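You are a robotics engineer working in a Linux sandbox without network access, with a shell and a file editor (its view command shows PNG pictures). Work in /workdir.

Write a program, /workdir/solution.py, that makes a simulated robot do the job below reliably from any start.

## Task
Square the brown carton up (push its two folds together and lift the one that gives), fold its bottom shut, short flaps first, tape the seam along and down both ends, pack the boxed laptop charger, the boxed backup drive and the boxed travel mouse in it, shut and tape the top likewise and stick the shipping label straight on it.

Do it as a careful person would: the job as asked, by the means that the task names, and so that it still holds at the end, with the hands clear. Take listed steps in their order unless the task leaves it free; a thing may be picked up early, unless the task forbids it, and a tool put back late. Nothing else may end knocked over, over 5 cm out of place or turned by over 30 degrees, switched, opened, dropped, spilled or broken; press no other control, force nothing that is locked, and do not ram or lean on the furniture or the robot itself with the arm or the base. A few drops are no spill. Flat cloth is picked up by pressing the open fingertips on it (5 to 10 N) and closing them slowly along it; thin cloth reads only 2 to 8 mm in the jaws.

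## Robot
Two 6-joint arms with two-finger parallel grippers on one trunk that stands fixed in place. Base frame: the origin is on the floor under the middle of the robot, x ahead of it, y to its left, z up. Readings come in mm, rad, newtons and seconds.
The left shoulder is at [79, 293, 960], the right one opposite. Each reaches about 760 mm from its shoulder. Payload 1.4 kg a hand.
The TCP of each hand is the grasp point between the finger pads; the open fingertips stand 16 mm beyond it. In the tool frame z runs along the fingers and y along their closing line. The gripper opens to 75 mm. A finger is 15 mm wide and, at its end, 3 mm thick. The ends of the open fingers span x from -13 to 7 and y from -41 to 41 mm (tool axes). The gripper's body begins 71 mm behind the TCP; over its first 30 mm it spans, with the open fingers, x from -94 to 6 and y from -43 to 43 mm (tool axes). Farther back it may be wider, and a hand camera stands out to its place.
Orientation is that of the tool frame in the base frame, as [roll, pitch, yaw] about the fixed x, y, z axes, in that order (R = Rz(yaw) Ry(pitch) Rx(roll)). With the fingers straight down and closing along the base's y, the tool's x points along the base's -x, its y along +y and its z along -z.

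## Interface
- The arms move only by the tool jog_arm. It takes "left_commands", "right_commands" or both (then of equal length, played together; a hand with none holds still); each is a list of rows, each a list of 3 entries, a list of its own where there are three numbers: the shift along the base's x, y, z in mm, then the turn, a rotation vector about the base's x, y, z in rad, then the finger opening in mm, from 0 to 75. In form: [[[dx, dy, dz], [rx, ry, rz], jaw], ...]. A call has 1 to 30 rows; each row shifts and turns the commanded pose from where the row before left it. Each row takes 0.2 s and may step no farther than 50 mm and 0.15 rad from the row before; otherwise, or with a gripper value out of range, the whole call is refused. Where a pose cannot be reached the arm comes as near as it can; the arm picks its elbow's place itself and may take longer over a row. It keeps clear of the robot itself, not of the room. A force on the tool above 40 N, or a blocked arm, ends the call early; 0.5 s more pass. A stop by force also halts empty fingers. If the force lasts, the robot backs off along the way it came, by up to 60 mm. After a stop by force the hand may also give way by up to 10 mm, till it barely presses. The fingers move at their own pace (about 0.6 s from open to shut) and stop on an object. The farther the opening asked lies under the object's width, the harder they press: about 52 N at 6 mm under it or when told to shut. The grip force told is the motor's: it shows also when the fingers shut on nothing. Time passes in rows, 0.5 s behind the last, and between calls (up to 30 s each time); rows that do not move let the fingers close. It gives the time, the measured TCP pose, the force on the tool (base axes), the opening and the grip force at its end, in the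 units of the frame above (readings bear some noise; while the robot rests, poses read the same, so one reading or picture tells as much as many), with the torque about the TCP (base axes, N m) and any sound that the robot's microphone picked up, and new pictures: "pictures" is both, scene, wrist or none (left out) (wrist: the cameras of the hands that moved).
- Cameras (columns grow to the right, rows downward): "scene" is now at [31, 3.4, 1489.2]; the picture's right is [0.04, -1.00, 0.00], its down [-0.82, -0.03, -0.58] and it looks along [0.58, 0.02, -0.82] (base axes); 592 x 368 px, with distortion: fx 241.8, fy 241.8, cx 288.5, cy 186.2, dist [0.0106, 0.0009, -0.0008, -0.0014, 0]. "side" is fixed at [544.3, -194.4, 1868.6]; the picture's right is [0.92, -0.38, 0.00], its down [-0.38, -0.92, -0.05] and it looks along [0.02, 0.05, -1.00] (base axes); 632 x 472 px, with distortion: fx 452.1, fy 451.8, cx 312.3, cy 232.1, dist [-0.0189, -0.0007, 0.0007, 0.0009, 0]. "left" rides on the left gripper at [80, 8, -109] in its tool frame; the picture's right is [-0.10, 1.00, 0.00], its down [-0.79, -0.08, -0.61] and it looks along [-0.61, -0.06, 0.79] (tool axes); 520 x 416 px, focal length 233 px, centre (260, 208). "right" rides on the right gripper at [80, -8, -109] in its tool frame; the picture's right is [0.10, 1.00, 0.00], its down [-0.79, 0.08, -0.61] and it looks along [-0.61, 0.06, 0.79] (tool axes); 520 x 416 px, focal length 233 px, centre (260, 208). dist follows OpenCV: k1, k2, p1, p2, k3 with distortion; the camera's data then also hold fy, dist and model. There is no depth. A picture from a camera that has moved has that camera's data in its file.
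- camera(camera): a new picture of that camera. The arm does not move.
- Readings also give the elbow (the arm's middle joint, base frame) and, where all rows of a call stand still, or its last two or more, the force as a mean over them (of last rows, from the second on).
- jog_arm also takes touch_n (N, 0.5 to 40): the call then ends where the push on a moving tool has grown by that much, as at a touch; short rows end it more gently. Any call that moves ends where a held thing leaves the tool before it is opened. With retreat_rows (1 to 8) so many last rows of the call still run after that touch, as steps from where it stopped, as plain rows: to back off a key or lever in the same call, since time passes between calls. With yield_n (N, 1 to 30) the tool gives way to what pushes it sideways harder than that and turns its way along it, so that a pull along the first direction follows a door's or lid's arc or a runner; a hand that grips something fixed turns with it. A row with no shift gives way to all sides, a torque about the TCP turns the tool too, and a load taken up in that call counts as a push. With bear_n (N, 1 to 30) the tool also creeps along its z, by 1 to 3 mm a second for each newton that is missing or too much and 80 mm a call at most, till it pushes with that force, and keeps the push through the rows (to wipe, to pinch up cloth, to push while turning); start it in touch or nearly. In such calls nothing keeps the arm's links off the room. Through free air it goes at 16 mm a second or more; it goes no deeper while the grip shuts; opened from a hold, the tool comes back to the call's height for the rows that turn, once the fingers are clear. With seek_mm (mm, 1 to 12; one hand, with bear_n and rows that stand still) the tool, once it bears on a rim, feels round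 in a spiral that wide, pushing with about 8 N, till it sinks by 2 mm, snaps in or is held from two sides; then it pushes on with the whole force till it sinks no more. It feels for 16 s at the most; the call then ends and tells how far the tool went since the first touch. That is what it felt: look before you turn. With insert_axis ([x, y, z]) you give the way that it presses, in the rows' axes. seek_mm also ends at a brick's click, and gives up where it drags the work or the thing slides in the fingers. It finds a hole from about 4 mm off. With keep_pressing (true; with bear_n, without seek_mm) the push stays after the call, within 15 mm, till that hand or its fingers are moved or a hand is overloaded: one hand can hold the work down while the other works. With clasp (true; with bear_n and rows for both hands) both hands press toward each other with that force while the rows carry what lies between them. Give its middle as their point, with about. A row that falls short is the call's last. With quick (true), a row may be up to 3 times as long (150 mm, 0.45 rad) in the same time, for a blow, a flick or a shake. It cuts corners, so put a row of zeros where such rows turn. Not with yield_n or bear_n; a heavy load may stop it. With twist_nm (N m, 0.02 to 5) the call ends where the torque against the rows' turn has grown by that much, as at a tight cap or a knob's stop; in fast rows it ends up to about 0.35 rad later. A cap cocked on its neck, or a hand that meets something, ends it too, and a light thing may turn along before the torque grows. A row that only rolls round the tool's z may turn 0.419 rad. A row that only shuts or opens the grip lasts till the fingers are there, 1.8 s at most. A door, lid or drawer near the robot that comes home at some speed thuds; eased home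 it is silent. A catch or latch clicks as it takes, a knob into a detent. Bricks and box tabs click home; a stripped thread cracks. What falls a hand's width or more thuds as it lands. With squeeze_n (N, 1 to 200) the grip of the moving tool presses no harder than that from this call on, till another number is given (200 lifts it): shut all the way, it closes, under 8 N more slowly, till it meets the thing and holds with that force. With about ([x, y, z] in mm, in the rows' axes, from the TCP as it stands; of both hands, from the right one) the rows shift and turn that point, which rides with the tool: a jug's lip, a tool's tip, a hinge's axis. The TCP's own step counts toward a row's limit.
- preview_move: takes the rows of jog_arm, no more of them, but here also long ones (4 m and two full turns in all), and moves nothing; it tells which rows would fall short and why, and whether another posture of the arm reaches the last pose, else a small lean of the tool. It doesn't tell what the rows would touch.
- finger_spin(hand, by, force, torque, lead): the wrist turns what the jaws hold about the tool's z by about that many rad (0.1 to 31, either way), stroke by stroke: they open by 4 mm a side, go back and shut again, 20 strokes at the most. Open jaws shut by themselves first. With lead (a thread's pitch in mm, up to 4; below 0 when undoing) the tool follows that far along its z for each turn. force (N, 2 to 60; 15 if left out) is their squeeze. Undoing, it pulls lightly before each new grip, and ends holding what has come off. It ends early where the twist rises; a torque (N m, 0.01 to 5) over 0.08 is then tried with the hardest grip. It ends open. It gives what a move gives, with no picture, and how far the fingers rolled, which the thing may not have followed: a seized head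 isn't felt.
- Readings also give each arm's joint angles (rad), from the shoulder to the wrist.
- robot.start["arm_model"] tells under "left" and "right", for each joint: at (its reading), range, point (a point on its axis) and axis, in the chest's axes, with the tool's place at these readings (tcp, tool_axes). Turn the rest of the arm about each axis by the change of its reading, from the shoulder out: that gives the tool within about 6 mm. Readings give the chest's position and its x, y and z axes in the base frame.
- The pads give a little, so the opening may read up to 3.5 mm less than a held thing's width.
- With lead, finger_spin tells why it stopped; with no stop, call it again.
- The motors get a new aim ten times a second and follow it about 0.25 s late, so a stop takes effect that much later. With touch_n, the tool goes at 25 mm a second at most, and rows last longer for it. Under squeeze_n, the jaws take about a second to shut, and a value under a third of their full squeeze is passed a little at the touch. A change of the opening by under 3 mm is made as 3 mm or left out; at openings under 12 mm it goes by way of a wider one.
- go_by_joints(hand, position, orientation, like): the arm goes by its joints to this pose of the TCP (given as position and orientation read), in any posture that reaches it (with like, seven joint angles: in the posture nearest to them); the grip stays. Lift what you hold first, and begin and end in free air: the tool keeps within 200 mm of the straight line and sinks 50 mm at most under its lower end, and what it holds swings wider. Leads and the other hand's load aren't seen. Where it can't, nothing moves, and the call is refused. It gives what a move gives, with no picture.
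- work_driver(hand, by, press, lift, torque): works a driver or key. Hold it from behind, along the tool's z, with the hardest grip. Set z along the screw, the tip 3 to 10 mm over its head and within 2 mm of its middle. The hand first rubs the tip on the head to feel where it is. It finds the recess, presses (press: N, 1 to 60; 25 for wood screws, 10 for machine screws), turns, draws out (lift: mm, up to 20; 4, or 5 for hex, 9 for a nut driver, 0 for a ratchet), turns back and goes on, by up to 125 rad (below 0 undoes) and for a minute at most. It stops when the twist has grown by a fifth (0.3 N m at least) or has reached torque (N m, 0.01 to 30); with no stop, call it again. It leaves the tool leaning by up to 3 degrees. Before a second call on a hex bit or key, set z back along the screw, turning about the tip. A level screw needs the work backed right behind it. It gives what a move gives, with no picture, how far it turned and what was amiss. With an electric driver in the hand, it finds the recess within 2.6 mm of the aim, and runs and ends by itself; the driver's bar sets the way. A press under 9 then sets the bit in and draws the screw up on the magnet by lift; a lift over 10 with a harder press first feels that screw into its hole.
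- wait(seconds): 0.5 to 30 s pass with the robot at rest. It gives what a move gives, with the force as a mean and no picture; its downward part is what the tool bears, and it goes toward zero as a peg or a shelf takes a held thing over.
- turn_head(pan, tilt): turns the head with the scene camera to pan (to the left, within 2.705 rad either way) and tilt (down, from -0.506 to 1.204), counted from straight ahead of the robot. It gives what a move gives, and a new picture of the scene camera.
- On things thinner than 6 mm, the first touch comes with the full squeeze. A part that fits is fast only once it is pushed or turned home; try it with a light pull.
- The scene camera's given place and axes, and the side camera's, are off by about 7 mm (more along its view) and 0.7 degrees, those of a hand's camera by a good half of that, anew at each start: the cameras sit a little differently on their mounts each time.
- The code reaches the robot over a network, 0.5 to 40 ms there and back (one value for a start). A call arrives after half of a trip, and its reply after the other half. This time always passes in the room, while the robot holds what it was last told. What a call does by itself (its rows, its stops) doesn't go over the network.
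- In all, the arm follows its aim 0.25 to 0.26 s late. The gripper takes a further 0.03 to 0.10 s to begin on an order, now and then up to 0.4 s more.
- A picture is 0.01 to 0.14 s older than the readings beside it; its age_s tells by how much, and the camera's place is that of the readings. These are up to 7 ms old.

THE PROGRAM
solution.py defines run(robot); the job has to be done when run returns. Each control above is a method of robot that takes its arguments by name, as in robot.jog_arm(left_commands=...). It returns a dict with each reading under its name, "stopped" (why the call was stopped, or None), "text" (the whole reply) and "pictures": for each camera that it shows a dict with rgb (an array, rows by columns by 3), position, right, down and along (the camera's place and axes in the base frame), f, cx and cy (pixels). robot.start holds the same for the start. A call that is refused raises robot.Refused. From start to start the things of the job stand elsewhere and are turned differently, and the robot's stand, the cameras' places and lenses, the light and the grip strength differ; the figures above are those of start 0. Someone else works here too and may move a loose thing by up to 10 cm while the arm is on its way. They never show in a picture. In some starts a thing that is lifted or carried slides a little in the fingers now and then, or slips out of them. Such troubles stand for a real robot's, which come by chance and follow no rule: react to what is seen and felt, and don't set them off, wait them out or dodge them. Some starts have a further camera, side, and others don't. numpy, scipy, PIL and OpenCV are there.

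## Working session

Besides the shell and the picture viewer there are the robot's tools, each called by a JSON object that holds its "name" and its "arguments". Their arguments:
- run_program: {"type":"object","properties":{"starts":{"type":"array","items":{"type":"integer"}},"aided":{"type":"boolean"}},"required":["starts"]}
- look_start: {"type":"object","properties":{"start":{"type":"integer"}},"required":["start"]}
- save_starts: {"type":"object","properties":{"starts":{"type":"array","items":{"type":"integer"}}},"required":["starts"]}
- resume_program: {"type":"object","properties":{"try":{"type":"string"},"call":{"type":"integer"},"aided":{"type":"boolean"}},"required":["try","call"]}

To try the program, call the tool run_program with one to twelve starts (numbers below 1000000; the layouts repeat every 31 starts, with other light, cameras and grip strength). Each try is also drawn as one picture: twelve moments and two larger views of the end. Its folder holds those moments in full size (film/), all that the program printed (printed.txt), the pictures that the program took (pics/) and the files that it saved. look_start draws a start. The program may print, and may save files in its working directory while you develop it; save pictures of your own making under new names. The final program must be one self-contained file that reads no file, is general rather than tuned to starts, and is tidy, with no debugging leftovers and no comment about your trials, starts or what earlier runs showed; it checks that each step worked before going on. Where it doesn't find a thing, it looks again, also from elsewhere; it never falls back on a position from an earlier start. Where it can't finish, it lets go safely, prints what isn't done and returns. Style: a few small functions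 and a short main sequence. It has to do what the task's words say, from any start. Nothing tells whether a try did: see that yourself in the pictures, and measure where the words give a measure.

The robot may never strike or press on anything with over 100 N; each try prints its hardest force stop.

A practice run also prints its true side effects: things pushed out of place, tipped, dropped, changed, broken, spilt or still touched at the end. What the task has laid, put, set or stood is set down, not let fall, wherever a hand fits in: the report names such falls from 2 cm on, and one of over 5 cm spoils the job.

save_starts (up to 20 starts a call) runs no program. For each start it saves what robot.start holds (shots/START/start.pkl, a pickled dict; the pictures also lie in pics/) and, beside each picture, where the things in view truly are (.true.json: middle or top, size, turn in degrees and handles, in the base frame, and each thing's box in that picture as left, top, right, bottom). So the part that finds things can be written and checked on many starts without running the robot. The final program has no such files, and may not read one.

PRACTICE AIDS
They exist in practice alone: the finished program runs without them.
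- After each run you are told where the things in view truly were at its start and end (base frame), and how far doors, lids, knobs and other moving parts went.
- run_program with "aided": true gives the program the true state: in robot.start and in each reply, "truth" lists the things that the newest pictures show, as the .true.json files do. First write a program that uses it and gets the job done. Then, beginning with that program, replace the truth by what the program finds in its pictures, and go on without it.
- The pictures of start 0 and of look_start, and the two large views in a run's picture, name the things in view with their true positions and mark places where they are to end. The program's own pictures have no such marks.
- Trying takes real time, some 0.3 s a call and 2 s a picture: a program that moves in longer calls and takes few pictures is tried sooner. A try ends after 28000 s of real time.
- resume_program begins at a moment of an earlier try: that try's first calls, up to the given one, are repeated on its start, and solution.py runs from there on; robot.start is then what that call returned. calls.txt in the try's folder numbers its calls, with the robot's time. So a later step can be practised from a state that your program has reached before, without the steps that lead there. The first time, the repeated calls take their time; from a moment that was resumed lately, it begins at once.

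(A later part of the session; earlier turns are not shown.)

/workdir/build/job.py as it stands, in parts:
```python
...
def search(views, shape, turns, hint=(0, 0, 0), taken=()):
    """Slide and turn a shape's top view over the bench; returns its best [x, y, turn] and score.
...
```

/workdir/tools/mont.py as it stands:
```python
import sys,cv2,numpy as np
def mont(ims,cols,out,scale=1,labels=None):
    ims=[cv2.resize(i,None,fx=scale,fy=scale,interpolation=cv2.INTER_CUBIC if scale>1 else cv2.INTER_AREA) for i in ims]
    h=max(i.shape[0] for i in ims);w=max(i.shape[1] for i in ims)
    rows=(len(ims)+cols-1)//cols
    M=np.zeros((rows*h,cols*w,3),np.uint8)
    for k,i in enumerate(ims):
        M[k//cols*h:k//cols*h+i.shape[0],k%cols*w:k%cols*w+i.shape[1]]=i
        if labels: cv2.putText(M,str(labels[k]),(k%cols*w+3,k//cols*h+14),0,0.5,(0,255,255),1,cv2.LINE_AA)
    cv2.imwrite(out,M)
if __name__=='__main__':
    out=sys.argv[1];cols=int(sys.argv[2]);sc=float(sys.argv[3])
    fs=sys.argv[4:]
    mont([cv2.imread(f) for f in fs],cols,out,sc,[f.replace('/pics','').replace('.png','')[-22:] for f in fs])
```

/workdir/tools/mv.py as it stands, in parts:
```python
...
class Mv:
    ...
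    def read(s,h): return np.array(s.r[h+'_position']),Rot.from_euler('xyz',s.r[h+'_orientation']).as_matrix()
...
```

{"name": "run_program", "arguments": {"starts": [84,62,55,56,60,63,64,65,66,67], "aided": true}}

```text
start 84: the program ran to its end; ended at 822 s after 473 calls; force stops 0; side effects: none; picture: runs/148_start84/film.png
truly, at the start (base frame, mm): boxed laptop charger middle [501.0, 96.0, 757.0], turned -127.0 degrees; brown carton inside top [394.0, -63.0, 818.0], turned -136.0 degrees; boxed backup drive middle [570.0, 31.0, 752.0], turned 54.0 degrees; boxed travel mouse middle [585.0, 184.0, 758.0], turned -29.0 degrees; shipping label middle [639.0, -45.0, 815.0], turned -135.0 degrees; brown carton back wall middle [313.0, -195.0, 751.0], turned to 178.0 degrees (shut 90.0, open 0.0); brown carton back bottom flap middle [255.0, -134.0, 751.0], turned to 0.0 degrees (shut 90.0, open 0.0); brown carton back top flap middle [371.0, -256.0, 751.0], turned to 0.0 degrees (shut 90.0, open 0.0); brown carton front bottom flap middle [364.0, -31.0, 742.0], turned to 0.0 degrees (shut 90.0, open 0.0); brown carton left wall middle [443.0, -71.0, 748.0], turned to 2.0 degrees (shut 90.0, open 0.0); brown carton left bottom flap middle [388.0, -13.0, 748.0], turned to 0.0 degrees (shut 90.0, open 0.0); brown carton front top flap middle [479.0, -152.0, 742.0], turned to 0.0 degrees (shut 90.0, open 0.0); brown carton left top flap middle [498.0, -129.0, 748.0], turned to 0.0 degrees (shut 90.0, open 0.0); carton leaflet middle [634.0, -379.0, 873.0], turned -140.0 degrees; red tape gun middle [185.0, -522.0, 769.0], turned -30.0 degrees
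truly, at the end (base frame, mm): brown carton middle [323.0, -45.0, 861.0], turned -50.0 degrees; boxed laptop charger middle [506.0, 109.0, 757.0], turned -124.0 degrees; brown carton inside top [382.0, 4.0, 901.0], turned -50.0 degrees; boxed backup drive middle [583.0, 57.0, 752.0], turned 67.0 degrees; boxed travel mouse middle [585.0, 184.0, 758.0], turned -29.0 degrees; shipping label middle [639.0, -45.0, 815.0], turned -135.0 degrees; red tape gun middle [403.0, -635.0, 769.0], turned 33.0 degrees; yellow screen cloth middle [180.0, -792.0, 761.0], its own corners [[262.0, -719.0, 741.0], [239.0, -809.0, 748.0], [55.0, -813.0, 741.0], [172.0, -739.0, 741.0]], 22% lying open
truly, parts that move: brown carton back wall turns from 90 (shut) to 0 (open) degrees: 178 at the start, 45 to 178 on the way, 90.1 at the end; brown carton back bottom flap turns from 90 (shut) to 0 (open) degrees: 0 at the start, -25.1 to 90.3 on the way, 51.3 at the end; brown carton back top flap turns from 90 (shut) to 0 (open) degrees: 0 at the start, 0 to 2.6 on the way, 0.3 at the end; brown carton front bottom flap turns from 90 (shut) to 0 (open) degrees: 0 at the start, -6.4 to 90.3 on the way, 51.8 at the end; brown carton left wall turns from 90 (shut) to 0 (open) degrees: 2 at the start, 2 to 135 on the way, 89.8 at the end; brown carton left bottom flap turns from 90 (shut) to 0 (open) degrees: 0 at the start, 0 to 93.2 on the way, 87.1 at the end; brown carton front top flap turns from 90 (shut) to 0 (open) degrees: 0 at the start, -3.6 to 1.9 on the way, 0.9 at the end; brown carton left top flap turns from 90 (shut) to 0 (open) degrees: 0 at the start, 0 to 1.3 on the way, 0.3 at the end

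start 62: the program ran to its end; ended at 1455 s after 860 calls; force stops 0; side effects: carton back top is still touched; carton front top is still touched; picture: runs/148_start62/film.png
truly, at the start (base frame, mm): brown carton middle [526.0, -158.0, 742.0], turned -86.0 degrees; boxed laptop charger middle [401.0, 106.0, 757.0], turned 69.0 degrees; brown carton inside top [486.0, -161.0, 818.0], turned -86.0 degrees; boxed backup drive middle [509.0, 51.0, 752.0], turned 73.0 degrees; boxed travel mouse middle [490.0, 237.0, 758.0], turned 179.0 degrees; shipping label middle [607.0, 66.0, 815.0], turned -94.0 degrees; brown carton left bottom flap middle [444.0, -134.0, 748.0], turned to 0.0 degrees (shut 90.0, open 0.0); brown carton front bottom flap middle [442.0, -165.0, 742.0], turned to 0.0 degrees (shut 90.0, open 0.0); brown carton back bottom flap middle [454.0, -314.0, 751.0], turned to 0.0 degrees (shut 90.0, open 0.0); brown carton left wall middle [523.0, -128.0, 748.0], turned to 2.0 degrees (shut 90.0, open 0.0); brown carton back wall middle [537.0, -308.0, 751.0], turned to 178.0 degrees (shut 90.0, open 0.0); brown carton left top flap middle [603.0, -122.0, 748.0], turned to 0.0 degrees (shut 90.0, open 0.0); brown carton front top flap middle [609.0, -152.0, 742.0], turned to 0.0 degrees (shut 90.0, open 0.0); label feeder middle [633.0, 64.0, 777.0], turned -94.0 degrees
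truly, at the end (base frame, mm): boxed laptop charger middle [445.0, -202.0, 764.0], turned 131.0 degrees; boxed travel mouse middle [498.0, -150.0, 789.0], turned 132.0 degrees; shipping label middle [607.0, 66.0, 815.0], turned -94.0 degrees; brown carton left top flap middle [423.0, -121.0, 829.0], turned to 89.6 degrees (shut 90.0, open 0.0); brown carton front top flap middle [498.0, -146.0, 834.0], turned to 88.0 degrees (shut 90.0, open 0.0); brown carton back top flap middle [440.0, -198.0, 834.0], turned to 88.2 degrees (shut 90.0, open 0.0); brown carton left wall middle [397.0, -92.0, 787.0], turned to 89.9 degrees (shut 90.0, open 0.0); brown carton back wall middle [412.0, -223.0, 787.0], turned to 90.1 degrees (shut 90.0, open 0.0); brown carton right top flap middle [515.0, -223.0, 829.0], turned to 89.6 degrees (shut 90.0, open 0.0); brown carton right bottom flap middle [515.0, -223.0, 745.0], turned to 89.7 degrees (shut 90.0, open 0.0); brown carton right wall middle [540.0, -251.0, 787.0], turned to 89.9 degrees (shut 90.0, open 0.0); label feeder middle [633.0, 64.0, 777.0], turned -94.0 degrees
truly, parts that move: brown carton left bottom flap turns from 90 (shut) to 0 (open) degrees: 0 at the start, 0 to 95.2 on the way, 89.7 at the end; brown carton front bottom flap turns from 90 (shut) to 0 (open) degrees: 0 at the start, -6.7 to 90.3 on the way, 90 at the end; brown carton back bottom flap turns from 90 (shut) to 0 (open) degrees: 0 at the start, -24 to 90.3 on the way, 90 at the end; brown carton left wall turns from 90 (shut) to 0 (open) degrees: 2 at the start, 2 to 135 on the way, 89.9 at the end; brown carton back wall turns from 90 (shut) to 0 (open) degrees: 178 at the start, 45 to 178 on the way, 90.1 at the end; brown carton left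 top flap turns from 90 (shut) to 0 (open) degrees: 0 at the start, 0 to 91.9 on the way, 89.6 at the end; brown carton front top flap turns from 90 (shut) to 0 (open) degrees: 0 at the start, -27.5 to 90.3 on the way, 88 at the end; brown carton back top flap turns from 90 (shut) to 0 (open) degrees: 0 at the start, -7.5 to 90.3 on the way, 88.2 at the end

start 55: the program ran to its end; ended at 1324 s after 793 calls; force stops 0; side effects: carton back top is still touched; carton front top is still touched; picture: runs/148_start55/film.png
truly, at the start (base frame, mm): boxed laptop charger middle [419.0, 189.0, 757.0], turned -89.0 degrees; brown carton inside top [448.0, -119.0, 818.0], turned -90.0 degrees; boxed backup drive middle [520.0, 74.0, 752.0], turned -35.0 degrees; boxed travel mouse middle [464.0, 325.0, 758.0], turned -55.0 degrees; shipping label middle [646.0, 159.0, 815.0], turned -90.0 degrees; brown carton left bottom flap middle [407.0, -89.0, 748.0], turned to 0.0 degrees (shut 90.0, open 0.0); brown carton front bottom flap middle [404.0, -119.0, 742.0], turned to 0.0 degrees (shut 90.0, open 0.0); brown carton back bottom flap middle [403.0, -269.0, 751.0], turned to 0.0 degrees (shut 90.0, open 0.0); brown carton left wall middle [487.0, -89.0, 748.0], turned to 2.0 degrees (shut 90.0, open 0.0); brown carton back wall middle [487.0, -269.0, 751.0], turned to 178.0 degrees (shut 90.0, open 0.0); brown carton left top flap middle [567.0, -89.0, 748.0], turned to 0.0 degrees (shut 90.0, open 0.0); brown carton front top flap middle [571.0, -119.0, 742.0], turned to 0.0 degrees (shut 90.0, open 0.0); brown carton back top flap middle [571.0, -269.0, 751.0], turned to 0.0 degrees (shut 90.0, open 0.0); label feeder middle [672.0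, 159.0, 777.0], turned -90.0 degrees
truly, at the end (base frame, mm): brown carton middle [531.0, -116.0, 787.0], turned -47.0 degrees; boxed laptop charger middle [453.0, -197.0, 764.0], turned 133.0 degrees; boxed travel mouse middle [506.0, -148.0, 789.0], turned -47.0 degrees; shipping label middle [646.0, 159.0, 815.0], turned -90.0 degrees; brown carton left top flap middle [428.0, -117.0, 829.0], turned to 89.6 degrees (shut 90.0, open 0.0); brown carton left wall middle [402.0, -89.0, 787.0], turned to 89.9 degrees (shut 90.0, open 0.0); brown carton front top flap middle [503.0, -142.0, 834.0], turned to 88.4 degrees (shut 90.0, open 0.0); brown carton back top flap middle [446.0, -194.0, 834.0], turned to 88.4 degrees (shut 90.0, open 0.0); brown carton back wall middle [418.0, -220.0, 787.0], turned to 90.1 degrees (shut 90.0, open 0.0); brown carton right top flap middle [521.0, -218.0, 829.0], turned to 89.6 degrees (shut 90.0, open 0.0); brown carton right bottom flap middle [521.0, -218.0, 745.0], turned to 89.7 degrees (shut 90.0, open 0.0); brown carton right wall middle [547.0, -247.0, 787.0], turned to 89.9 degrees (shut 90.0, open 0.0); carton leaflet middle [796.0, -163.0, 873.0], turned -107.0 degrees; label feeder middle [672.0, 159.0, 777.0], turned -90.0 degrees
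truly, parts that move: brown carton left bottom flap turns from 90 (shut) to 0 (open) degrees: 0 at the start, 0 to 94.2 on the way, 89.7 at the end; brown carton front bottom flap turns from 90 (shut) to 0 (open) degrees: 0 at the start, -7.1 to 90.3 on the way, 90 at the end; brown carton back bottom flap turns from 90 (shut) to 0 (open) degrees: 0 at the start, -24.5 to 90.3 on the way, 90 at the end; brown carton left wall turns from 90 (shut) to 0 (open) degrees: 2 at the start, 2 to 135 on the way, 89.9 at the end; brown carton back wall turns from 90 (shut) to 0 (open) degrees: 178 at the start, 45 to 178 on the way, 90.1 at the end; brown carton left top flap turns from 90 (shut) to 0 (open) degrees: 0 at the start, 0 to 92.5 on the way, 89.6 at the end; brown carton front top flap turns from 90 (shut) to 0 (open) degrees: 0 at the start, -26.8 to 90.3 on the way, 88.4 at the end; brown carton back top flap turns from 90 (shut) to 0 (open) degrees: 0 at the start, -8.2 to 90.3 on the way, 88.4 at the end

start 56: the program ran to its end; ended at 596 s after 353 calls; force stops 0; side effects: none; picture: runs/148_start56/film.png
truly, at the start (base frame, mm): boxed laptop charger middle [453.0, 49.0, 757.0], turned -1.0 degrees; brown carton inside top [529.0, -184.0, 818.0], turned -115.0 degrees; boxed backup drive middle [630.0, 90.0, 752.0], turned -29.0 degrees; boxed travel mouse middle [487.0, 214.0, 758.0], turned -118.0 degrees; shipping label middle [753.0, 65.0, 815.0], turned -94.0 degrees; brown carton front bottom flap middle [489.0, -166.0, 742.0], turned to 0.0 degrees (shut 90.0, open 0.0); brown carton back bottom flap middle [426.0, -302.0, 751.0], turned to 0.0 degrees (shut 90.0, open 0.0); brown carton left bottom flap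 middle [505.0, -140.0, 748.0], turned to 0.0 degrees (shut 90.0, open 0.0); brown carton right bottom flap middle [417.0, -331.0, 744.0], turned to -0.0 degrees (shut 90.0, open 0.0); brown carton left wall middle [578.0, -174.0, 748.0], turned to 2.0 degrees (shut 90.0, open 0.0); brown carton back wall middle [502.0, -337.0, 751.0], turned to 178.0 degrees (shut 90.0, open 0.0); brown carton left top flap middle [650.0, -207.0, 748.0], turned to 0.0 degrees (shut 90.0, open 0.0); brown carton front top flap middle [641.0, -236.0, 742.0], turned to 0.0 degrees (shut 90.0, open 0.0); brown carton back top flap middle [578.0, -372.0, 751.0], turned to 0.0 degrees (shut 90.0, open 0.0)
truly, at the end (base frame, mm): brown carton middle [417.0, -211.0, 861.0], turned -49.0 degrees; boxed laptop charger middle [453.0, 49.0, 757.0], turned -1.0 degrees; brown carton inside top [475.0, -161.0, 901.0], turned -49.0 degrees; boxed backup drive middle [630.0, 90.0, 752.0], turned -29.0 degrees; boxed travel mouse middle [487.0, 214.0, 758.0], turned -118.0 degrees; shipping label middle [753.0, 65.0, 815.0], turned -94.0 degrees; red tape gun middle [404.0, -629.0, 769.0], turned 34.0 degrees
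truly, parts that move: brown carton front bottom flap turns from 90 (shut) to 0 (open) degrees: 0 at the start, -7 to 90.3 on the way, 51.8 at the end; brown carton back bottom flap turns from 90 (shut) to 0 (open) degrees: 0 at the start, -25.5 to 90.3 on the way, 51.7 at the end; brown carton left bottom flap turns from 90 (shut) to 0 (open) degrees: 0 at the start, 0 to 95 on the way, 87.1 at the end; brown carton right bottom flap turns from 90 (shut) to 0 (open) degrees: -0 at the start, -0 to 95 on the way, 87.1 at the end; brown carton left wall turns from 90 (shut) to 0 (open) degrees: 2 at the start, 2 to 135 on the way, 89.9 at the end; brown carton back wall turns from 90 (shut) to 0 (open) degrees: 178 at the start, 45 to 178 on the way, 90.1 at the end; brown carton left top flap turns from 90 (shut) to 0 (open) degrees: 0 at the start, 0 to 0.4 on the way, 0.3 at the end; brown carton front top flap turns from 90 (shut) to 0 (open) degrees: 0 at the start, -1.4 to 2.7 on the way, 1.3 at the end

start 60: the program ran to its end; ended at 605 s after 356 calls; force stops 0; side effects: none; picture: runs/148_start60/film.png
truly, at the start (base frame, mm): brown carton middle [525.0, -211.0, 742.0], turned -75.0 degrees; boxed laptop charger middle [437.0, 112.0, 757.0], turned 98.0 degrees; brown carton inside top [487.0, -222.0, 818.0], turned -75.0 degrees; boxed backup drive middle [543.0, 65.0, 752.0], turned -122.0 degrees; boxed travel mouse middle [469.0, 271.0, 758.0], turned -34.0 degrees; shipping label middle [671.0, 59.0, 815.0], turned -80.0 degrees; brown carton left bottom flap middle [440.0, -203.0, 748.0], turned to 0.0 degrees (shut 90.0, open 0.0); brown carton front bottom flap middle [444.0, -234.0, 742.0], turned to 0.0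 degrees (shut 90.0, open 0.0); brown carton left wall middle [517.0, -182.0, 748.0], turned to 2.0 degrees (shut 90.0, open 0.0); brown carton back bottom flap middle [484.0, -378.0, 751.0], turned to 0.0 degrees (shut 90.0, open 0.0); brown carton left top flap middle [594.0, -161.0, 748.0], turned to 0.0 degrees (shut 90.0, open 0.0); brown carton front top flap middle [606.0, -189.0, 742.0], turned to 0.0 degrees (shut 90.0, open 0.0); brown carton back wall middle [564.0, -356.0, 751.0], turned to 178.0 degrees (shut 90.0, open 0.0); brown carton back top flap middle [645.0, -334.0, 751.0], turned to 0.0 degrees (shut 90.0, open 0.0); label feeder middle [697.0, 63.0, 777.0], turned -80.0 degrees
truly, at the end (base frame, mm): brown carton middle [402.0, -218.0, 861.0], turned -49.0 degrees; boxed laptop charger middle [437.0, 112.0, 757.0], turned 98.0 degrees; brown carton inside top [459.0, -167.0, 901.0], turned -49.0 degrees; boxed backup drive middle [543.0, 65.0, 752.0], turned -122.0 degrees; boxed travel mouse middle [469.0, 271.0, 758.0], turned -34.0 degrees; shipping label middle [671.0, 59.0, 815.0], turned -80.0 degrees
truly, parts that move: brown carton left bottom flap turns from 90 (shut) to 0 (open) degrees: 0 at the start, 0 to 92.7 on the way, 87.1 at the end; brown carton front bottom flap turns from 90 (shut) to 0 (open) degrees: 0 at the start, -7.8 to 90.3 on the way, 51.6 at the end; brown carton left wall turns from 90 (shut) to 0 (open) degrees: 2 at the start, 2 to 135 on the way, 89.9 at the end; brown carton back bottom flap turns from 90 (shut) to 0 (open) degrees: 0 at the start, -24.8 to 90.3 on the way, 51.6 at the end; brown carton left top flap turns from 90 (shut) to 0 (open) degrees: 0 at the start, 0 to 0.4 on the way, 0.2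 at the end; brown carton front top flap turns from 90 (shut) to 0 (open) degrees: 0 at the start, -3.7 to 2.9 on the way, 1.1 at the end; brown carton back wall turns from 90 (shut) to 0 (open) degrees: 178 at the start, 45 to 178 on the way, 90.1 at the end; brown carton back top flap turns from 90 (shut) to 0 (open) degrees: 0 at the start, -0.4 to 2.7 on the way, 0.4 at the end

start 63: the program ran to its end; ended at 1568 s after 976 calls; force stops 0; side effects: none; picture: runs/148_start63/film.png
truly, at the start (base frame, mm): brown carton middle [450.0, -115.0, 742.0], turned -90.0 degrees; boxed laptop charger middle [350.0, 186.0, 757.0], turned 62.0 degrees; brown carton inside top [410.0, -115.0, 818.0], turned -90.0 degrees; boxed backup drive middle [489.0, 132.0, 752.0], turned -122.0 degrees; boxed travel mouse middle [402.0, 323.0, 758.0], turned 32.0 degrees; shipping label middle [614.0, 120.0, 815.0], turned -90.0 degrees; brown carton left bottom flap middle [370.0, -85.0, 748.0], turned to 0.0 degrees (shut 90.0, open 0.0); brown carton front bottom flap middle [366.0, -115.0, 742.0], turned to 0.0 degrees (shut 90.0, open 0.0); brown carton back bottom flap middle [366.0, -265.0, 751.0], turned to 0.0 degrees (shut 90.0, open 0.0); brown carton left wall middle [450.0, -85.0, 748.0], turned to 2.0 degrees (shut 90.0, open 0.0); brown carton back wall middle [450.0, -265.0, 751.0], turned to 178.0 degrees (shut 90.0, open 0.0); brown carton left top flap middle [530.0, -85.0, 748.0], turned to 0.0 degrees (shut 90.0, open 0.0); label feeder middle [640.0, 120.0, 777.0], turned -90.0 degrees; brown carton front top flap middle [534.0, -115.0, 742.0], turned to 0.0 degrees (shut 90.0, open 0.0); brown carton back top flap middle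 [534.0, -265.0, 751.0], turned to 0.0 degrees (shut 90.0, open 0.0)
truly, at the end (base frame, mm): brown carton middle [518.0, -113.0, 787.0], turned -47.0 degrees; shipping label middle [447.0, -177.0, 835.0], turned -138.0 degrees
truly, parts that move: brown carton left bottom flap turns from 90 (shut) to 0 (open) degrees: 0 at the start, 0 to 92.2 on the way, 89.7 at the end; brown carton front bottom flap turns from 90 (shut) to 0 (open) degrees: 0 at the start, -7.6 to 90.3 on the way, 90 at the end; brown carton back bottom flap turns from 90 (shut) to 0 (open) degrees: 0 at the start, -23.7 to 90.3 on the way, 90 at the end; brown carton left wall turns from 90 (shut) to 0 (open) degrees: 2 at the start, 2 to 135 on the way, 89.8 at the end; brown carton back wall turns from 90 (shut) to 0 (open) degrees: 178 at the start, 45 to 178 on the way, 90.2 at the end; brown carton left top flap turns from 90 (shut) to 0 (open) degrees: 0 at the start, -0.3 to 92.7 on the way, 89.9 at the end; brown carton front top flap turns from 90 (shut) to 0 (open) degrees: 0 at the start, -27.3 to 90.3 on the way, 90.2 at the end; brown carton back top flap turns from 90 (shut) to 0 (open) degrees: 0 at the start, -7.2 to 90.3 on the way, 90.2 at the end

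start 64: the program ran to its end; ended at 1307 s after 775 calls; force stops 0; side effects: carton back top is still touched; carton front top is still touched; picture: runs/148_start64/film.png
truly, at the start (base frame, mm): boxed laptop charger middle [405.0, 26.0, 757.0], turned 12.0 degrees; brown carton inside top [441.0, -128.0, 818.0], turned -115.0 degrees; boxed backup drive middle [463.0, 131.0, 752.0], turned 98.0 degrees; boxed travel mouse middle [397.0, 286.0, 758.0], turned -178.0 degrees; shipping label middle [585.0, 103.0, 815.0], turned -60.0 degrees; brown carton front bottom flap middle [401.0, -109.0, 742.0], turned to 0.0 degrees (shut 90.0, open 0.0); brown carton left bottom flap middle [418.0, -84.0, 748.0], turned to 0.0 degrees (shut 90.0, open 0.0); brown carton back bottom flap middle [337.0, -244.0, 751.0], turned to 0.0 degrees (shut 90.0, open 0.0); brown carton right bottom flap middle [327.0, -273.0, 744.0], turned to -0.0 degrees (shut 90.0, open 0.0); brown carton left wall middle [490.0, -118.0, 748.0], turned to 2.0 degrees (shut 90.0, open 0.0); label feeder middle [608.0, 116.0, 777.0], turned -60.0 degrees; brown carton back wall middle [413.0, -280.0, 751.0], turned to 178.0 degrees (shut 90.0, open 0.0); brown carton left top flap middle [562.0, -152.0, 748.0], turned to 0.0 degrees (shut 90.0, open 0.0); brown carton front top flap middle [553.0, -181.0, 742.0], turned to 0.0 degrees (shut 90.0, open 0.0); brown carton back top flap middle [488.0, -316.0, 751.0], turned to 0.0 degrees (shut 90.0, open 0.0)
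truly, at the end (base frame, mm): brown carton middle [530.0, -111.0, 787.0], turned -47.0 degrees; boxed laptop charger middle [451.0, -191.0, 764.0], turned -49.0 degrees; boxed travel mouse middle [502.0, -139.0, 789.0], turned 132.0 degrees; shipping label middle [585.0, 103.0, 815.0], turned -60.0 degrees; brown carton left top flap middle [427.0, -113.0, 829.0], turned to 89.6 degrees (shut 90.0, open 0.0); brown carton left wall middle [401.0, -85.0, 787.0], turned to 90.0 degrees (shut 90.0, open 0.0); brown carton front top flap middle [502.0, -137.0, 834.0], turned to 88.7 degrees (shut 90.0, open 0.0); brown carton back top flap middle [446.0, -189.0, 834.0], turned to 88.6 degrees (shut 90.0, open 0.0); brown carton back wall middle [418.0, -215.0, 787.0], turned to 90.0 degrees (shut 90.0, open 0.0); brown carton right top flap middle [521.0, -213.0, 829.0], turned to 89.6 degrees (shut 90.0, open 0.0); brown carton right bottom flap middle [521.0, -213.0, 745.0], turned to 89.7 degrees (shut 90.0, open 0.0); brown carton right wall middle [547.0, -241.0, 787.0], turned to 90.0 degrees (shut 90.0, open 0.0); label feeder middle [608.0, 116.0, 777.0], turned -60.0 degrees; carton leaflet middle [844.0, -190.0, 873.0], turned -94.0 degrees
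truly, parts that move: brown carton front bottom flap turns from 90 (shut) to 0 (open) degrees: 0 at the start, -7.3 to 90.3 on the way, 90.1 at the end; brown carton left bottom flap turns from 90 (shut) to 0 (open) degrees: 0 at the start, 0 to 94.3 on the way, 89.7 at the end; brown carton back bottom flap turns from 90 (shut) to 0 (open) degrees: 0 at the start, -23.5 to 90.3 on the way, 90 at the end; brown carton right bottom flap turns from 90 (shut) to 0 (open) degrees: -0 at the start, -0 to 94.6 on the way, 89.7 at the end; brown carton left wall turns from 90 (shut) to 0 (open) degrees: 2 at the start, 2 to 135 on the way, 90 at the end; brown carton back wall turns from 90 (shut) to 0 (open) degrees: 178 at the start, 45 to 178 on the way, 90 at the end; brown carton left top flap turns from 90 (shut) to 0 (open) degrees: 0 at the start, 0 to 91 on the way, 89.6 at the end; brown carton front top flap turns from 90 (shut) to 0 (open) degrees: 0 at the start, -23.3 to 90.3 on the way, 88.7 at the end

start 65: the program ran to its end; ended at 1545 s after 956 calls; force stops 0; side effects: none; picture: runs/148_start65/film.png
truly, at the start (base frame, mm): brown carton middle [465.0, -90.0, 742.0], turned -64.0 degrees; boxed laptop charger middle [390.0, 225.0, 757.0], turned -94.0 degrees; brown carton inside top [429.0, -108.0, 818.0], turned -64.0 degrees; boxed backup drive middle [496.0, 177.0, 752.0], turned 17.0 degrees; boxed travel mouse middle [379.0, 362.0, 758.0], turned 103.0 degrees; shipping label middle [614.0, 185.0, 815.0], turned -84.0 degrees; brown carton left bottom flap middle [380.0, -98.0, 748.0], turned to 0.0 degrees (shut 90.0, open 0.0); brown carton front bottom flap middle [390.0, -127.0, 742.0], turned to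 0.0 degrees (shut 90.0, open 0.0); brown carton left wall middle [452.0, -63.0, 748.0], turned to 2.0 degrees (shut 90.0, open 0.0); brown carton back bottom flap middle [456.0, -262.0, 751.0], turned to 0.0 degrees (shut 90.0, open 0.0); brown carton left top flap middle [523.0, -28.0, 748.0], turned to 0.0 degrees (shut 90.0, open 0.0); brown carton front top flap middle [540.0, -53.0, 742.0], turned to 0.0 degrees (shut 90.0, open 0.0); brown carton back wall middle [531.0, -225.0, 751.0], turned to 178.0 degrees (shut 90.0, open 0.0); label feeder middle [639.0, 187.0, 777.0], turned -84.0 degrees; brown carton back top flap middle [606.0, -188.0, 751.0], turned to 0.0 degrees (shut 90.0, open 0.0)
truly, at the end (base frame, mm): brown carton middle [526.0, -120.0, 787.0], turned -49.0 degrees; shipping label middle [453.0, -181.0, 835.0], turned -140.0 degrees
truly, parts that move: brown carton left bottom flap turns from 90 (shut) to 0 (open) degrees: 0 at the start, 0 to 92.5 on the way, 89.7 at the end; brown carton front bottom flap turns from 90 (shut) to 0 (open) degrees: 0 at the start, -7.5 to 90.3 on the way, 90 at the end; brown carton left wall turns from 90 (shut) to 0 (open) degrees: 2 at the start, 2 to 135 on the way, 89.9 at the end; brown carton back bottom flap turns from 90 (shut) to 0 (open) degrees: 0 at the start, -23.9 to 90.3 on the way, 90 at the end; brown carton left top flap turns from 90 (shut) to 0 (open) degrees: 0 at the start, -0.1 to 90 on the way, 89.8 at the end; brown carton front top flap turns from 90 (shut) to 0 (open) degrees: 0 at the start, -25.6 to 90.3 on the way, 90.1 at the end; brown carton back wall turns from 90 (shut) to 0 (open) degrees: 178 at the start, 45 to 178 on the way, 90.1 at the end; brown carton back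 top flap turns from 90 (shut) to 0 (open) degrees: 0 at the start, -7.4 to 90.3 on the way, 90.2 at the end

start 66: the program ran to its end; ended at 1496 s after 940 calls; force stops 0; side effects: none; picture: runs/148_start66/film.png
truly, at the start (base frame, mm): brown carton middle [406.0, -187.0, 742.0], turned -10.0 degrees; boxed laptop charger middle [312.0, 122.0, 757.0], turned -100.0 degrees; brown carton inside top [398.0, -226.0, 818.0], turned -10.0 degrees; boxed backup drive middle [434.0, 49.0, 752.0], turned 159.0 degrees; boxed travel mouse middle [388.0, 264.0, 758.0], turned 126.0 degrees; shipping label middle [547.0, 96.0, 815.0], turned -97.0 degrees; brown carton left top flap middle [390.0, -103.0, 748.0], turned to 0.0 degrees (shut 90.0, open 0.0); brown carton left wall middle [376.0, -181.0, 748.0], turned to 2.0 degrees (shut 90.0, open 0.0); brown carton front top flap middle [421.0, -104.0, 742.0], turned to 0.0 degrees (shut 90.0, open 0.0); brown carton left bottom flap middle [361.0, -260.0, 748.0], turned to 0.0 degrees (shut 90.0, open 0.0); brown carton front bottom flap middle [390.0, -269.0, 742.0], turned to 0.0 degrees (shut 90.0, open 0.0); label feeder middle [573.0, 93.0, 777.0], turned -97.0 degrees; brown carton back wall middle [553.0, -214.0, 751.0], turned to 178.0 degrees (shut 90.0, open 0.0); brown carton back top flap middle [568.0, -132.0, 751.0], turned to 0.0 degrees (shut 90.0, open 0.0); brown carton back bottom flap middle [538.0, -297.0, 751.0], turned to 0.0 degrees (shut 90.0, open 0.0)
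truly, at the end (base frame, mm): brown carton middle [527.0, -122.0, 787.0], turned -47.0 degrees; shipping label middle [456.0, -185.0, 835.0], turned -139.0 degrees
truly, parts that move: brown carton left top flap turns from 90 (shut) to 0 (open) degrees: 0 at the start, 0 to 92.2 on the way, 89.9 at the end; brown carton left wall turns from 90 (shut) to 0 (open) degrees: 2 at the start, 2 to 135 on the way, 89.9 at the end; brown carton front top flap turns from 90 (shut) to 0 (open) degrees: 0 at the start, -27.8 to 90.3 on the way, 90.2 at the end; brown carton left bottom flap turns from 90 (shut) to 0 (open) degrees: 0 at the start, 0 to 94.6 on the way, 89.7 at the end; brown carton front bottom flap turns from 90 (shut) to 0 (open) degrees: 0 at the start, -7.1 to 90.3 on the way, 90 at the end; brown carton back wall turns from 90 (shut) to 0 (open) degrees: 178 at the start, 45 to 178 on the way, 90.1 at the end; brown carton back top flap turns from 90 (shut) to 0 (open) degrees: 0 at the start, -8.5 to 90.3 on the way, 90.2 at the end; brown carton back bottom flap turns from 90 (shut) to 0 (open) degrees: 0 at the start, -24.9 to 90.3 on the way, 90 at the end

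start 67: the program ran to its end; ended at 537 s after 314 calls; force stops 0; side effects: carton back bottom is still touched; carton front bottom is still touched; picture: runs/148_start67/film.png
truly, at the start (base frame, mm): boxed laptop charger middle [348.0, 81.0, 757.0], turned 114.0 degrees; brown carton inside top [457.0, -115.0, 818.0], turned -114.0 degrees; boxed backup drive middle [493.0, 98.0, 752.0], turned -91.0 degrees; boxed travel mouse middle [414.0, 276.0, 758.0], turned 77.0 degrees; shipping label middle [592.0, 166.0, 815.0], turned -99.0 degrees; brown carton back bottom flap middle [355.0, -234.0, 751.0], turned to 0.0 degrees (shut 90.0, open 0.0); brown carton left bottom flap middle [433.0, -71.0, 748.0], turned to 0.0 degrees (shut 90.0, open 0.0); brown carton front bottom flap middle [417.0, -97.0, 742.0], turned to 0.0 degrees (shut 90.0, open 0.0); brown carton right bottom flap middle [346.0, -263.0, 744.0], turned to -0.0 degrees (shut 90.0, open 0.0); brown carton back wall middle [432.0, -268.0, 751.0], turned to 178.0 degrees (shut 90.0, open 0.0); brown carton left wall middle [506.0, -104.0, 748.0], turned to 2.0 degrees (shut 90.0, open 0.0); label feeder middle [617.0, 163.0, 777.0], turned -99.0 degrees; brown carton back top flap middle [508.0, -303.0, 751.0], turned to 0.0 degrees (shut 90.0, open 0.0); brown carton left top flap middle [578.0, -137.0, 748.0], turned to 0.0 degrees (shut 90.0, open 0.0); brown carton front top flap middle [570.0, -166.0, 742.0], turned to 0.0 degrees (shut 90.0, open 0.0)
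truly, at the end (base frame, mm): brown carton middle [403.0, -221.0, 861.0], turned -48.0 degrees; boxed laptop charger middle [348.0, 81.0, 757.0], turned 114.0 degrees; brown carton inside top [460.0, -170.0, 901.0], turned -48.0 degrees; boxed backup drive middle [493.0, 98.0, 752.0], turned -91.0 degrees; boxed travel mouse middle [414.0, 276.0, 758.0], turned 77.0 degrees; shipping label middle [592.0, 166.0, 815.0], turned -99.0 degrees; brown carton left bottom flap middle [415.0, -118.0, 904.0], turned to 89.5 degrees (shut 90.0, open 0.0); brown carton front bottom flap middle [431.0, -195.0, 909.0], turned to 87.1 degrees (shut 90.0, open 0.0); brown carton back bottom flap middle [489.0, -144.0, 909.0], turned to 87.0 degrees (shut 90.0, open 0.0); brown carton left wall middle [389.0, -90.0, 861.0], turned to 89.9 degrees (shut 90.0, open 0.0); brown carton back wall middle [518.0, -118.0, 861.0], turned to 90.1 degrees (shut 90.0, open 0.0); brown carton right bottom flap middle [506.0, -221.0, 904.0], turned to 89.5 degrees (shut 90.0, open 0.0); brown carton left top flap middle [389.0, -90.0, 782.0], turned to 0.1 degrees (shut 90.0, open 0.0); brown carton front top flap middle [403.0, -220.0, 778.0], turned to 1.2 degrees (shut 90.0, open 0.0); brown carton back top flap middle [518.0, -119.0, 778.0], turned to 0.5 degrees (shut 90.0, open 0.0); brown carton right wall middle [531.0, -249.0, 861.0], turned to 89.9 degrees (shut 90.0, open 0.0)
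truly, parts that move: brown carton back bottom flap turns from 90 (shut) to 0 (open) degrees: 0 at the start, -24.2 to 90.3 on the way, 87 at the end; brown carton left bottom flap turns from 90 (shut) to 0 (open) degrees: 0 at the start, 0 to 93.7 on the way, 89.5 at the end; brown carton front bottom flap turns from 90 (shut) to 0 (open) degrees: 0 at the start, -7.2 to 90.3 on the way, 87.1 at the end; brown carton right bottom flap turns from 90 (shut) to 0 (open) degrees: -0 at the start, -0 to 94.2 on the way, 89.5 at the end; brown carton back wall turns from 90 (shut) to 0 (open) degrees: 178 at the start, 45 to 178 on the way, 90.1 at the end; brown carton left wall turns from 90 (shut) to 0 (open) degrees: 2 at the start, 2 to 135 on the way, 89.9 at the end; brown carton back top flap turns from 90 (shut) to 0 (open) degrees: 0 at the start, 0 to 2.5 on the way, 0.5 at the end; brown carton left top flap turns from 90 (shut) to 0 (open) degrees: 0 at the start, 0 to 0.4 on the way, 0.1 at the end
```

```bash
cd /workdir; tools/sm 148 "FAILED|RETRY|TROUBLE|RELOC|SHORT|# hub|heard: thud" 200
```

```text
== 148_start55 9 fold the long top flaps call 755 t 1229.4
 # hub [0. 149. 43. 295.] [0. -1. 1. -2.6]
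 TROUBLE stopped in row 7 (left hand): the held thing left the tool; the commanded pose is now the measured o [] [array([459, 322, 838])]
 # RETRY mouse stopped in row 7 (left hand): the held thing left the tool; the commanded pose is now the measured one
 TROUBLE stopped in row 23 (right hand): the held thing left the tool; the commanded pose is now the measured [] [array([523, -582, 998])]
 # RETRY gun stopped in row 23 (right hand): the held thing left the tool; the commanded pose is now the measured one
FAILED Trouble('the gun is not to be found') [('steps', 145), ('tape_seam', 1983), ('persist', 1157), ('recover', 1147), ('seek', 1071)]
== 148_start56 4 fold the long bottom flaps call 302 t 516.7
 # hub [0. 144. 37. 282.] [0. 0. 2. -1.]
FAILED Trouble('the roller has left its track') [('steps', 145), ('tape_seam', 1985), ('run_tape', 1967), ('to', 1873)]
== 148_start60 4 fold the long bottom flaps call 315 t 531.7
 # hub [0. 149. 41. 281.] [0. 0. 0. 6.]
 TROUBLE stopped in row 5 (right hand): the held thing left the tool; the commanded pose is now the measured [] [array([597, -300, 1125])]
FAILED Trouble('stopped in row 5 (right hand): the held thing left the tool; the commanded pose is now the measured one') [('steps', 145), ('tape_seam', 1985), ('run_tape', 1963), ('to', 1863), ('move
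== 148_start62 9 fold the long top flaps call 782 t 1293.9
 # hub [0. 145.5 34.5 278. ] [0. 1. 0.5 -0.5]
 TROUBLE stopped in row 5 (right hand): the force on the tool changed by as much as was asked; the commanded [] [array([399, 75, 774])]
 # RETRY charger stopped in row 5 (right hand): the force on the tool changed by as much as was asked; the commanded pose now lies on the row's line, as far along as the tool got
 # hub [0. 161. 98. 269.] [0. 0. -76. -1.]
 # RETRY gun the tape gun slides in the fingers
 ~ heard: thud
 TROUBLE stopped in row 30 (right hand): the held thing left the tool; the commanded pose is now the measured [] [array([570, -525, 1059])]
 # RETRY gun stopped in row 30 (right hand): the held thing left the tool; the commanded pose is now the measured one
 # RETRY gun the right hand finds no room
 # RETRY gun the right hand finds no room
 # RETRY gun the right hand finds no room
FAILED Trouble('the right hand finds no room') [('steps', 145), ('tape_seam', 1983), ('persist', 1158), ('bring_gun', 1929), ('park_gun', 1274), ('move_gun', 1267)]
== 148_start63 12 put the tape gun back call 976 t 1568.2
 TROUBLE stopped in row 7 (right hand): the held thing left the tool; the commanded pose is now the measured [] [array([358, -680, 859])]
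 # RETRY gun stopped in row 7 (right hand): the held thing left the tool; the commanded pose is now the measured one
 # hub [0. 145. 56.9 300. ] [0. 5. -0.9 -4. ]
 # hub [0. 146. 54. 299.3] [0. -1. 1. -2.3]
== 148_start64 9 fold the long top flaps call 733 t 1204.6
 # hub [0. 136. 64. 284.9] [0. -1. -1. 10.1]
 TROUBLE stopped in row 5 (right hand): the held thing left the tool; the commanded pose is now the measured [] [array([404, 7, 952])]
 # RETRY mouse stopped in row 5 (right hand): the held thing left the tool; the commanded pose is now the measured one
 ~ heard: thud
 TROUBLE stopped in row 4 (right hand): the held thing left the tool; the commanded pose is now the measured [] [array([615, -381, 1086])]
 # RETRY gun stopped in row 4 (right hand): the held thing left the tool; the commanded pose is now the measured one
FAILED Trouble('the gun is not to be found') [('steps', 145), ('tape_seam', 1983), ('persist', 1157), ('recover', 1147), ('seek', 1071)]
== 148_start65 12 put the tape gun back call 956 t 1545.1
 # hub [0. 161. 33. 284.] [0. -1. 1. 4.]
 # hub [0. 159.7 35. 286. ] [0. 0.3 1. 3. ]
== 148_start66 12 put the tape gun back call 940 t 1495.8
 # hub [0. 164. 26. 280.2] [0. -1. 1. 3.8]
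 # hub [0. 164.1 25. 279. ] [0. 0.9 0. 3. ]
== 148_start67 4 fold the long bottom flaps call 301 t 511.7
 ~ heard: thud
 TROUBLE stopped in row 30 (right hand): the held thing left the tool; the commanded pose is now the measured [] [array([579, -503, 1155])]
 # RETRY gun stopped in row 30 (right hand): the held thing left the tool; the commanded pose is now the measured one
 TROUBLE stopped in row 1 (right hand): the held thing left the tool; the commanded pose is now the measured [] [array([578, -495, 1157])]
FAILED Trouble('stopped in row 1 (right hand): the held thing left the tool; the commanded pose is now the measured one') [('steps', 145), ('tape_seam', 1983), ('persist', 1157), ('recover', 1147), ('
== 148_start84 4 fold the long bottom flaps call 441 t 757.6
 # RETRY carton the flat carton does not come to its place
 # RETRY press 0 [0.1 -15.2 23.9]
 # hub [0. 147.4 48. 290. ] [0. 2.2 -1. -2. ]
FAILED Trouble('the roller has left its track') [('steps', 145), ('tape_seam', 1985), ('run_tape', 1961), ('to', 1873)]
```

```bash
cd /workdir && f=""; for s in 55 64 62 67 60 56; do f="$f $(ls runs/148_start$s/pics/*{scene,side}.png 2>/dev/null | sort | tail -1)"; done; echo $f; python3 tools/mont.py /tmp/o.png 3 1 $f
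```

```text
runs/148_start55/pics/834_side.png runs/148_start64/pics/816_side.png runs/148_start62/pics/901_side.png runs/148_start67/pics/348_side.png runs/148_start60/pics/393_side.png runs/148_start56/pics/389_side.png
```

View /tmp/o.png

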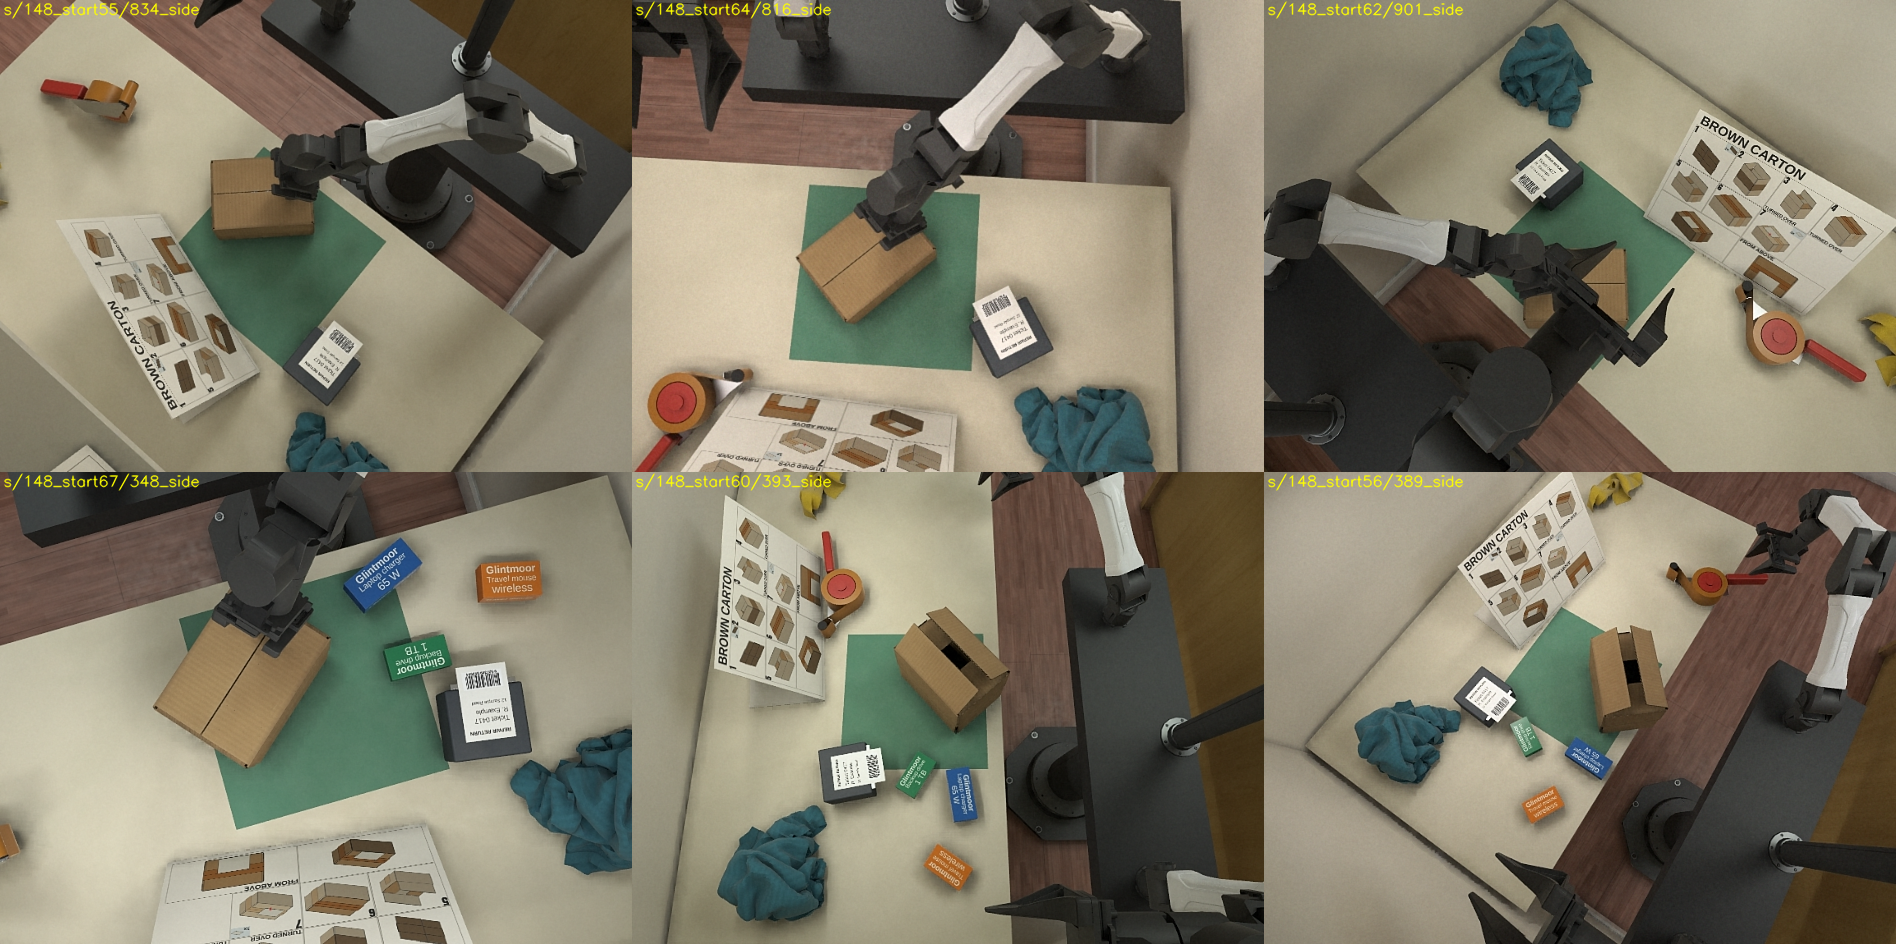

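```bash
cd /workdir && cat > /tmp/sl.py <<'EOF'
import glob,re
rows=[]
for d in sorted(glob.glob('runs/*'),key=lambda d:int(d.split('/')[1].split('_')[0])):
    n=int(d.split('/')[1].split('_')[0])
    if n<100: continue
    try: L=open(d+'/log.txt').read().split('\n')
    except: continue
    last=None;ev=[];t=0;mark=''
    carries=0
    for l in L:
        m=re.match(r'([a-z_<>]+):\d+ (\d+) ([lr]) .* g(\d+)',l)
        if l.startswith('MARK'): mark=l.split()[1]
        if m:
            t=int(m[2]);last=m[1]
            if m[1] in('take_gun','grip_gun') and 17<int(m[4])<27:
                if not ev or t-tg>4: carries+=1
                tg=t;ev=ev or ['']
        if 'TROUBLE' in l and 'held thing' in l:
            r=re.search(r'row (\d+) \((\w)',l);p=re.search(r'array\(\[(.*?)\]',l)
            ev.append('[m%s after %s@%d row %s%s z%s]'%(mark,last,t,r[1],r[2],p[1].split(',')[-1].strip() if p else ''))
    if len(ev)>1 or (ev and ev[0]): print(d[5:],'carries',carries,'end',mark,*ev)
EOF
python3 /tmp/sl.py | cut -c1-220; ls runs | awk -F_ '$1>=100' | wc -l; sed -n '1958,1968p' build/job.py
```

```text
108_start13 carries 5 end 12  [m11 after take_gun@1298 row 6r z810]
108_start17 carries 1 end 0  [m0 after fold_over@220 row 2r z737]
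108_start9 carries 1 end 0  [m0 after fold_over@250 row 4r z800]
110_start6 carries 4 end 12  [m6 after pick_item@878 row 7r z840]
110_start30 carries 4 end 12  [m6 after pick_item@764 row 7l z822] [m6 after pick_item@844 row 7r z825]
121_start5 carries 5 end 12  [m6 after pick_item@720 row 6r z819] [m11 after take_gun@1376 row 11r z815]
121_start14 carries 2 end 8  [m6 after pick_item@841 row 4l z801]
131_start0 carries 3 end 9  [m6 after pick_item@972 row 8l z838] [m9 after take_gun@1285 row 4r z879]
136_start35 carries 4 end 9  [m4 after take_gun@545 row 4r z803] [m9 after bring_gun@1227 row 27r z1033]
136_start52 carries 3 end 9  [m9 after bring_gun@1258 row 3r z1083]
137_start52 carries 3 end   [m after bring_gun@1258 row 3r z1083] [m after bring_gun@1388 row 23r z1006]
142_start52 carries 1 end 0  [m0 after take_gun@145 row 1r z801]
143_start46 carries 1 end 0  [m0 after take_gun@142 row 4r z800]
144_start46 carries 10 end   [m after take_gun@142 row 4r z801]
146_start62 carries 2 end 6  [m6 after pick_item@965 row 9l z835]
146_start59 carries 4 end 12  [m6 after pick_item@1034 row 7r z836]
146_start57 carries 4 end 12  [m0 after take_gun@145 row 11r z818]
146_start55 carries 3 end 9  [m6 after pick_item@904 row 7l z828]
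146_start60 carries 3 end 9  [m6 after pick_item@997 row 9l z837] [m9 after bring_gun@1327 row 5r z1084]
148_start55 carries 3 end 9  [m6 after pick_item@943 row 7l z838] [m9 after bring_gun@1246 row 23r z998]
148_start62 carries 4 end 9  [m9 after bring_gun@1381 row 30r z1059]
148_start60 carries 2 end 4  [m4 after bear_down@563 row 5r z1125]
148_start64 carries 3 end 9  [m6 after pick_item@946 row 5r z952] [m9 after bring_gun@1229 row 4r z1086]
148_start67 carries 2 end 4  [m4 after bring_gun@529 row 30r z1155] [m4 after bring_gun@529 row 1r z1157]
148_start63 carries 6 end 12  [m4 after grip_gun@522 row 7r z859]
128
    along, roller = level(bot.belief['carton'][2]), Roller(bot)
    bot.move(15, right=[roller_aim(bot, -END_WALL - off, TAPE_DOWN, 18) for off in (28, 8)])
    bear_down(bot, WALL_HOLD)
    roller.to(-END_WALL - 6, TAPE_DOWN, within=5)
    roller.lay([(-END_WALL, height) for height in np.linspace(TAPE_DOWN, -13, 5)], -along, 2)
    roller.to(-END_WALL - 1, 8)
    bear_down(bot, 12)
    check_carton(bot)
    roller.shift = ZERO
    roller.to(-END_WALL + 5, 18, within=5)
    roller.to(-97, 18, within=6)
```

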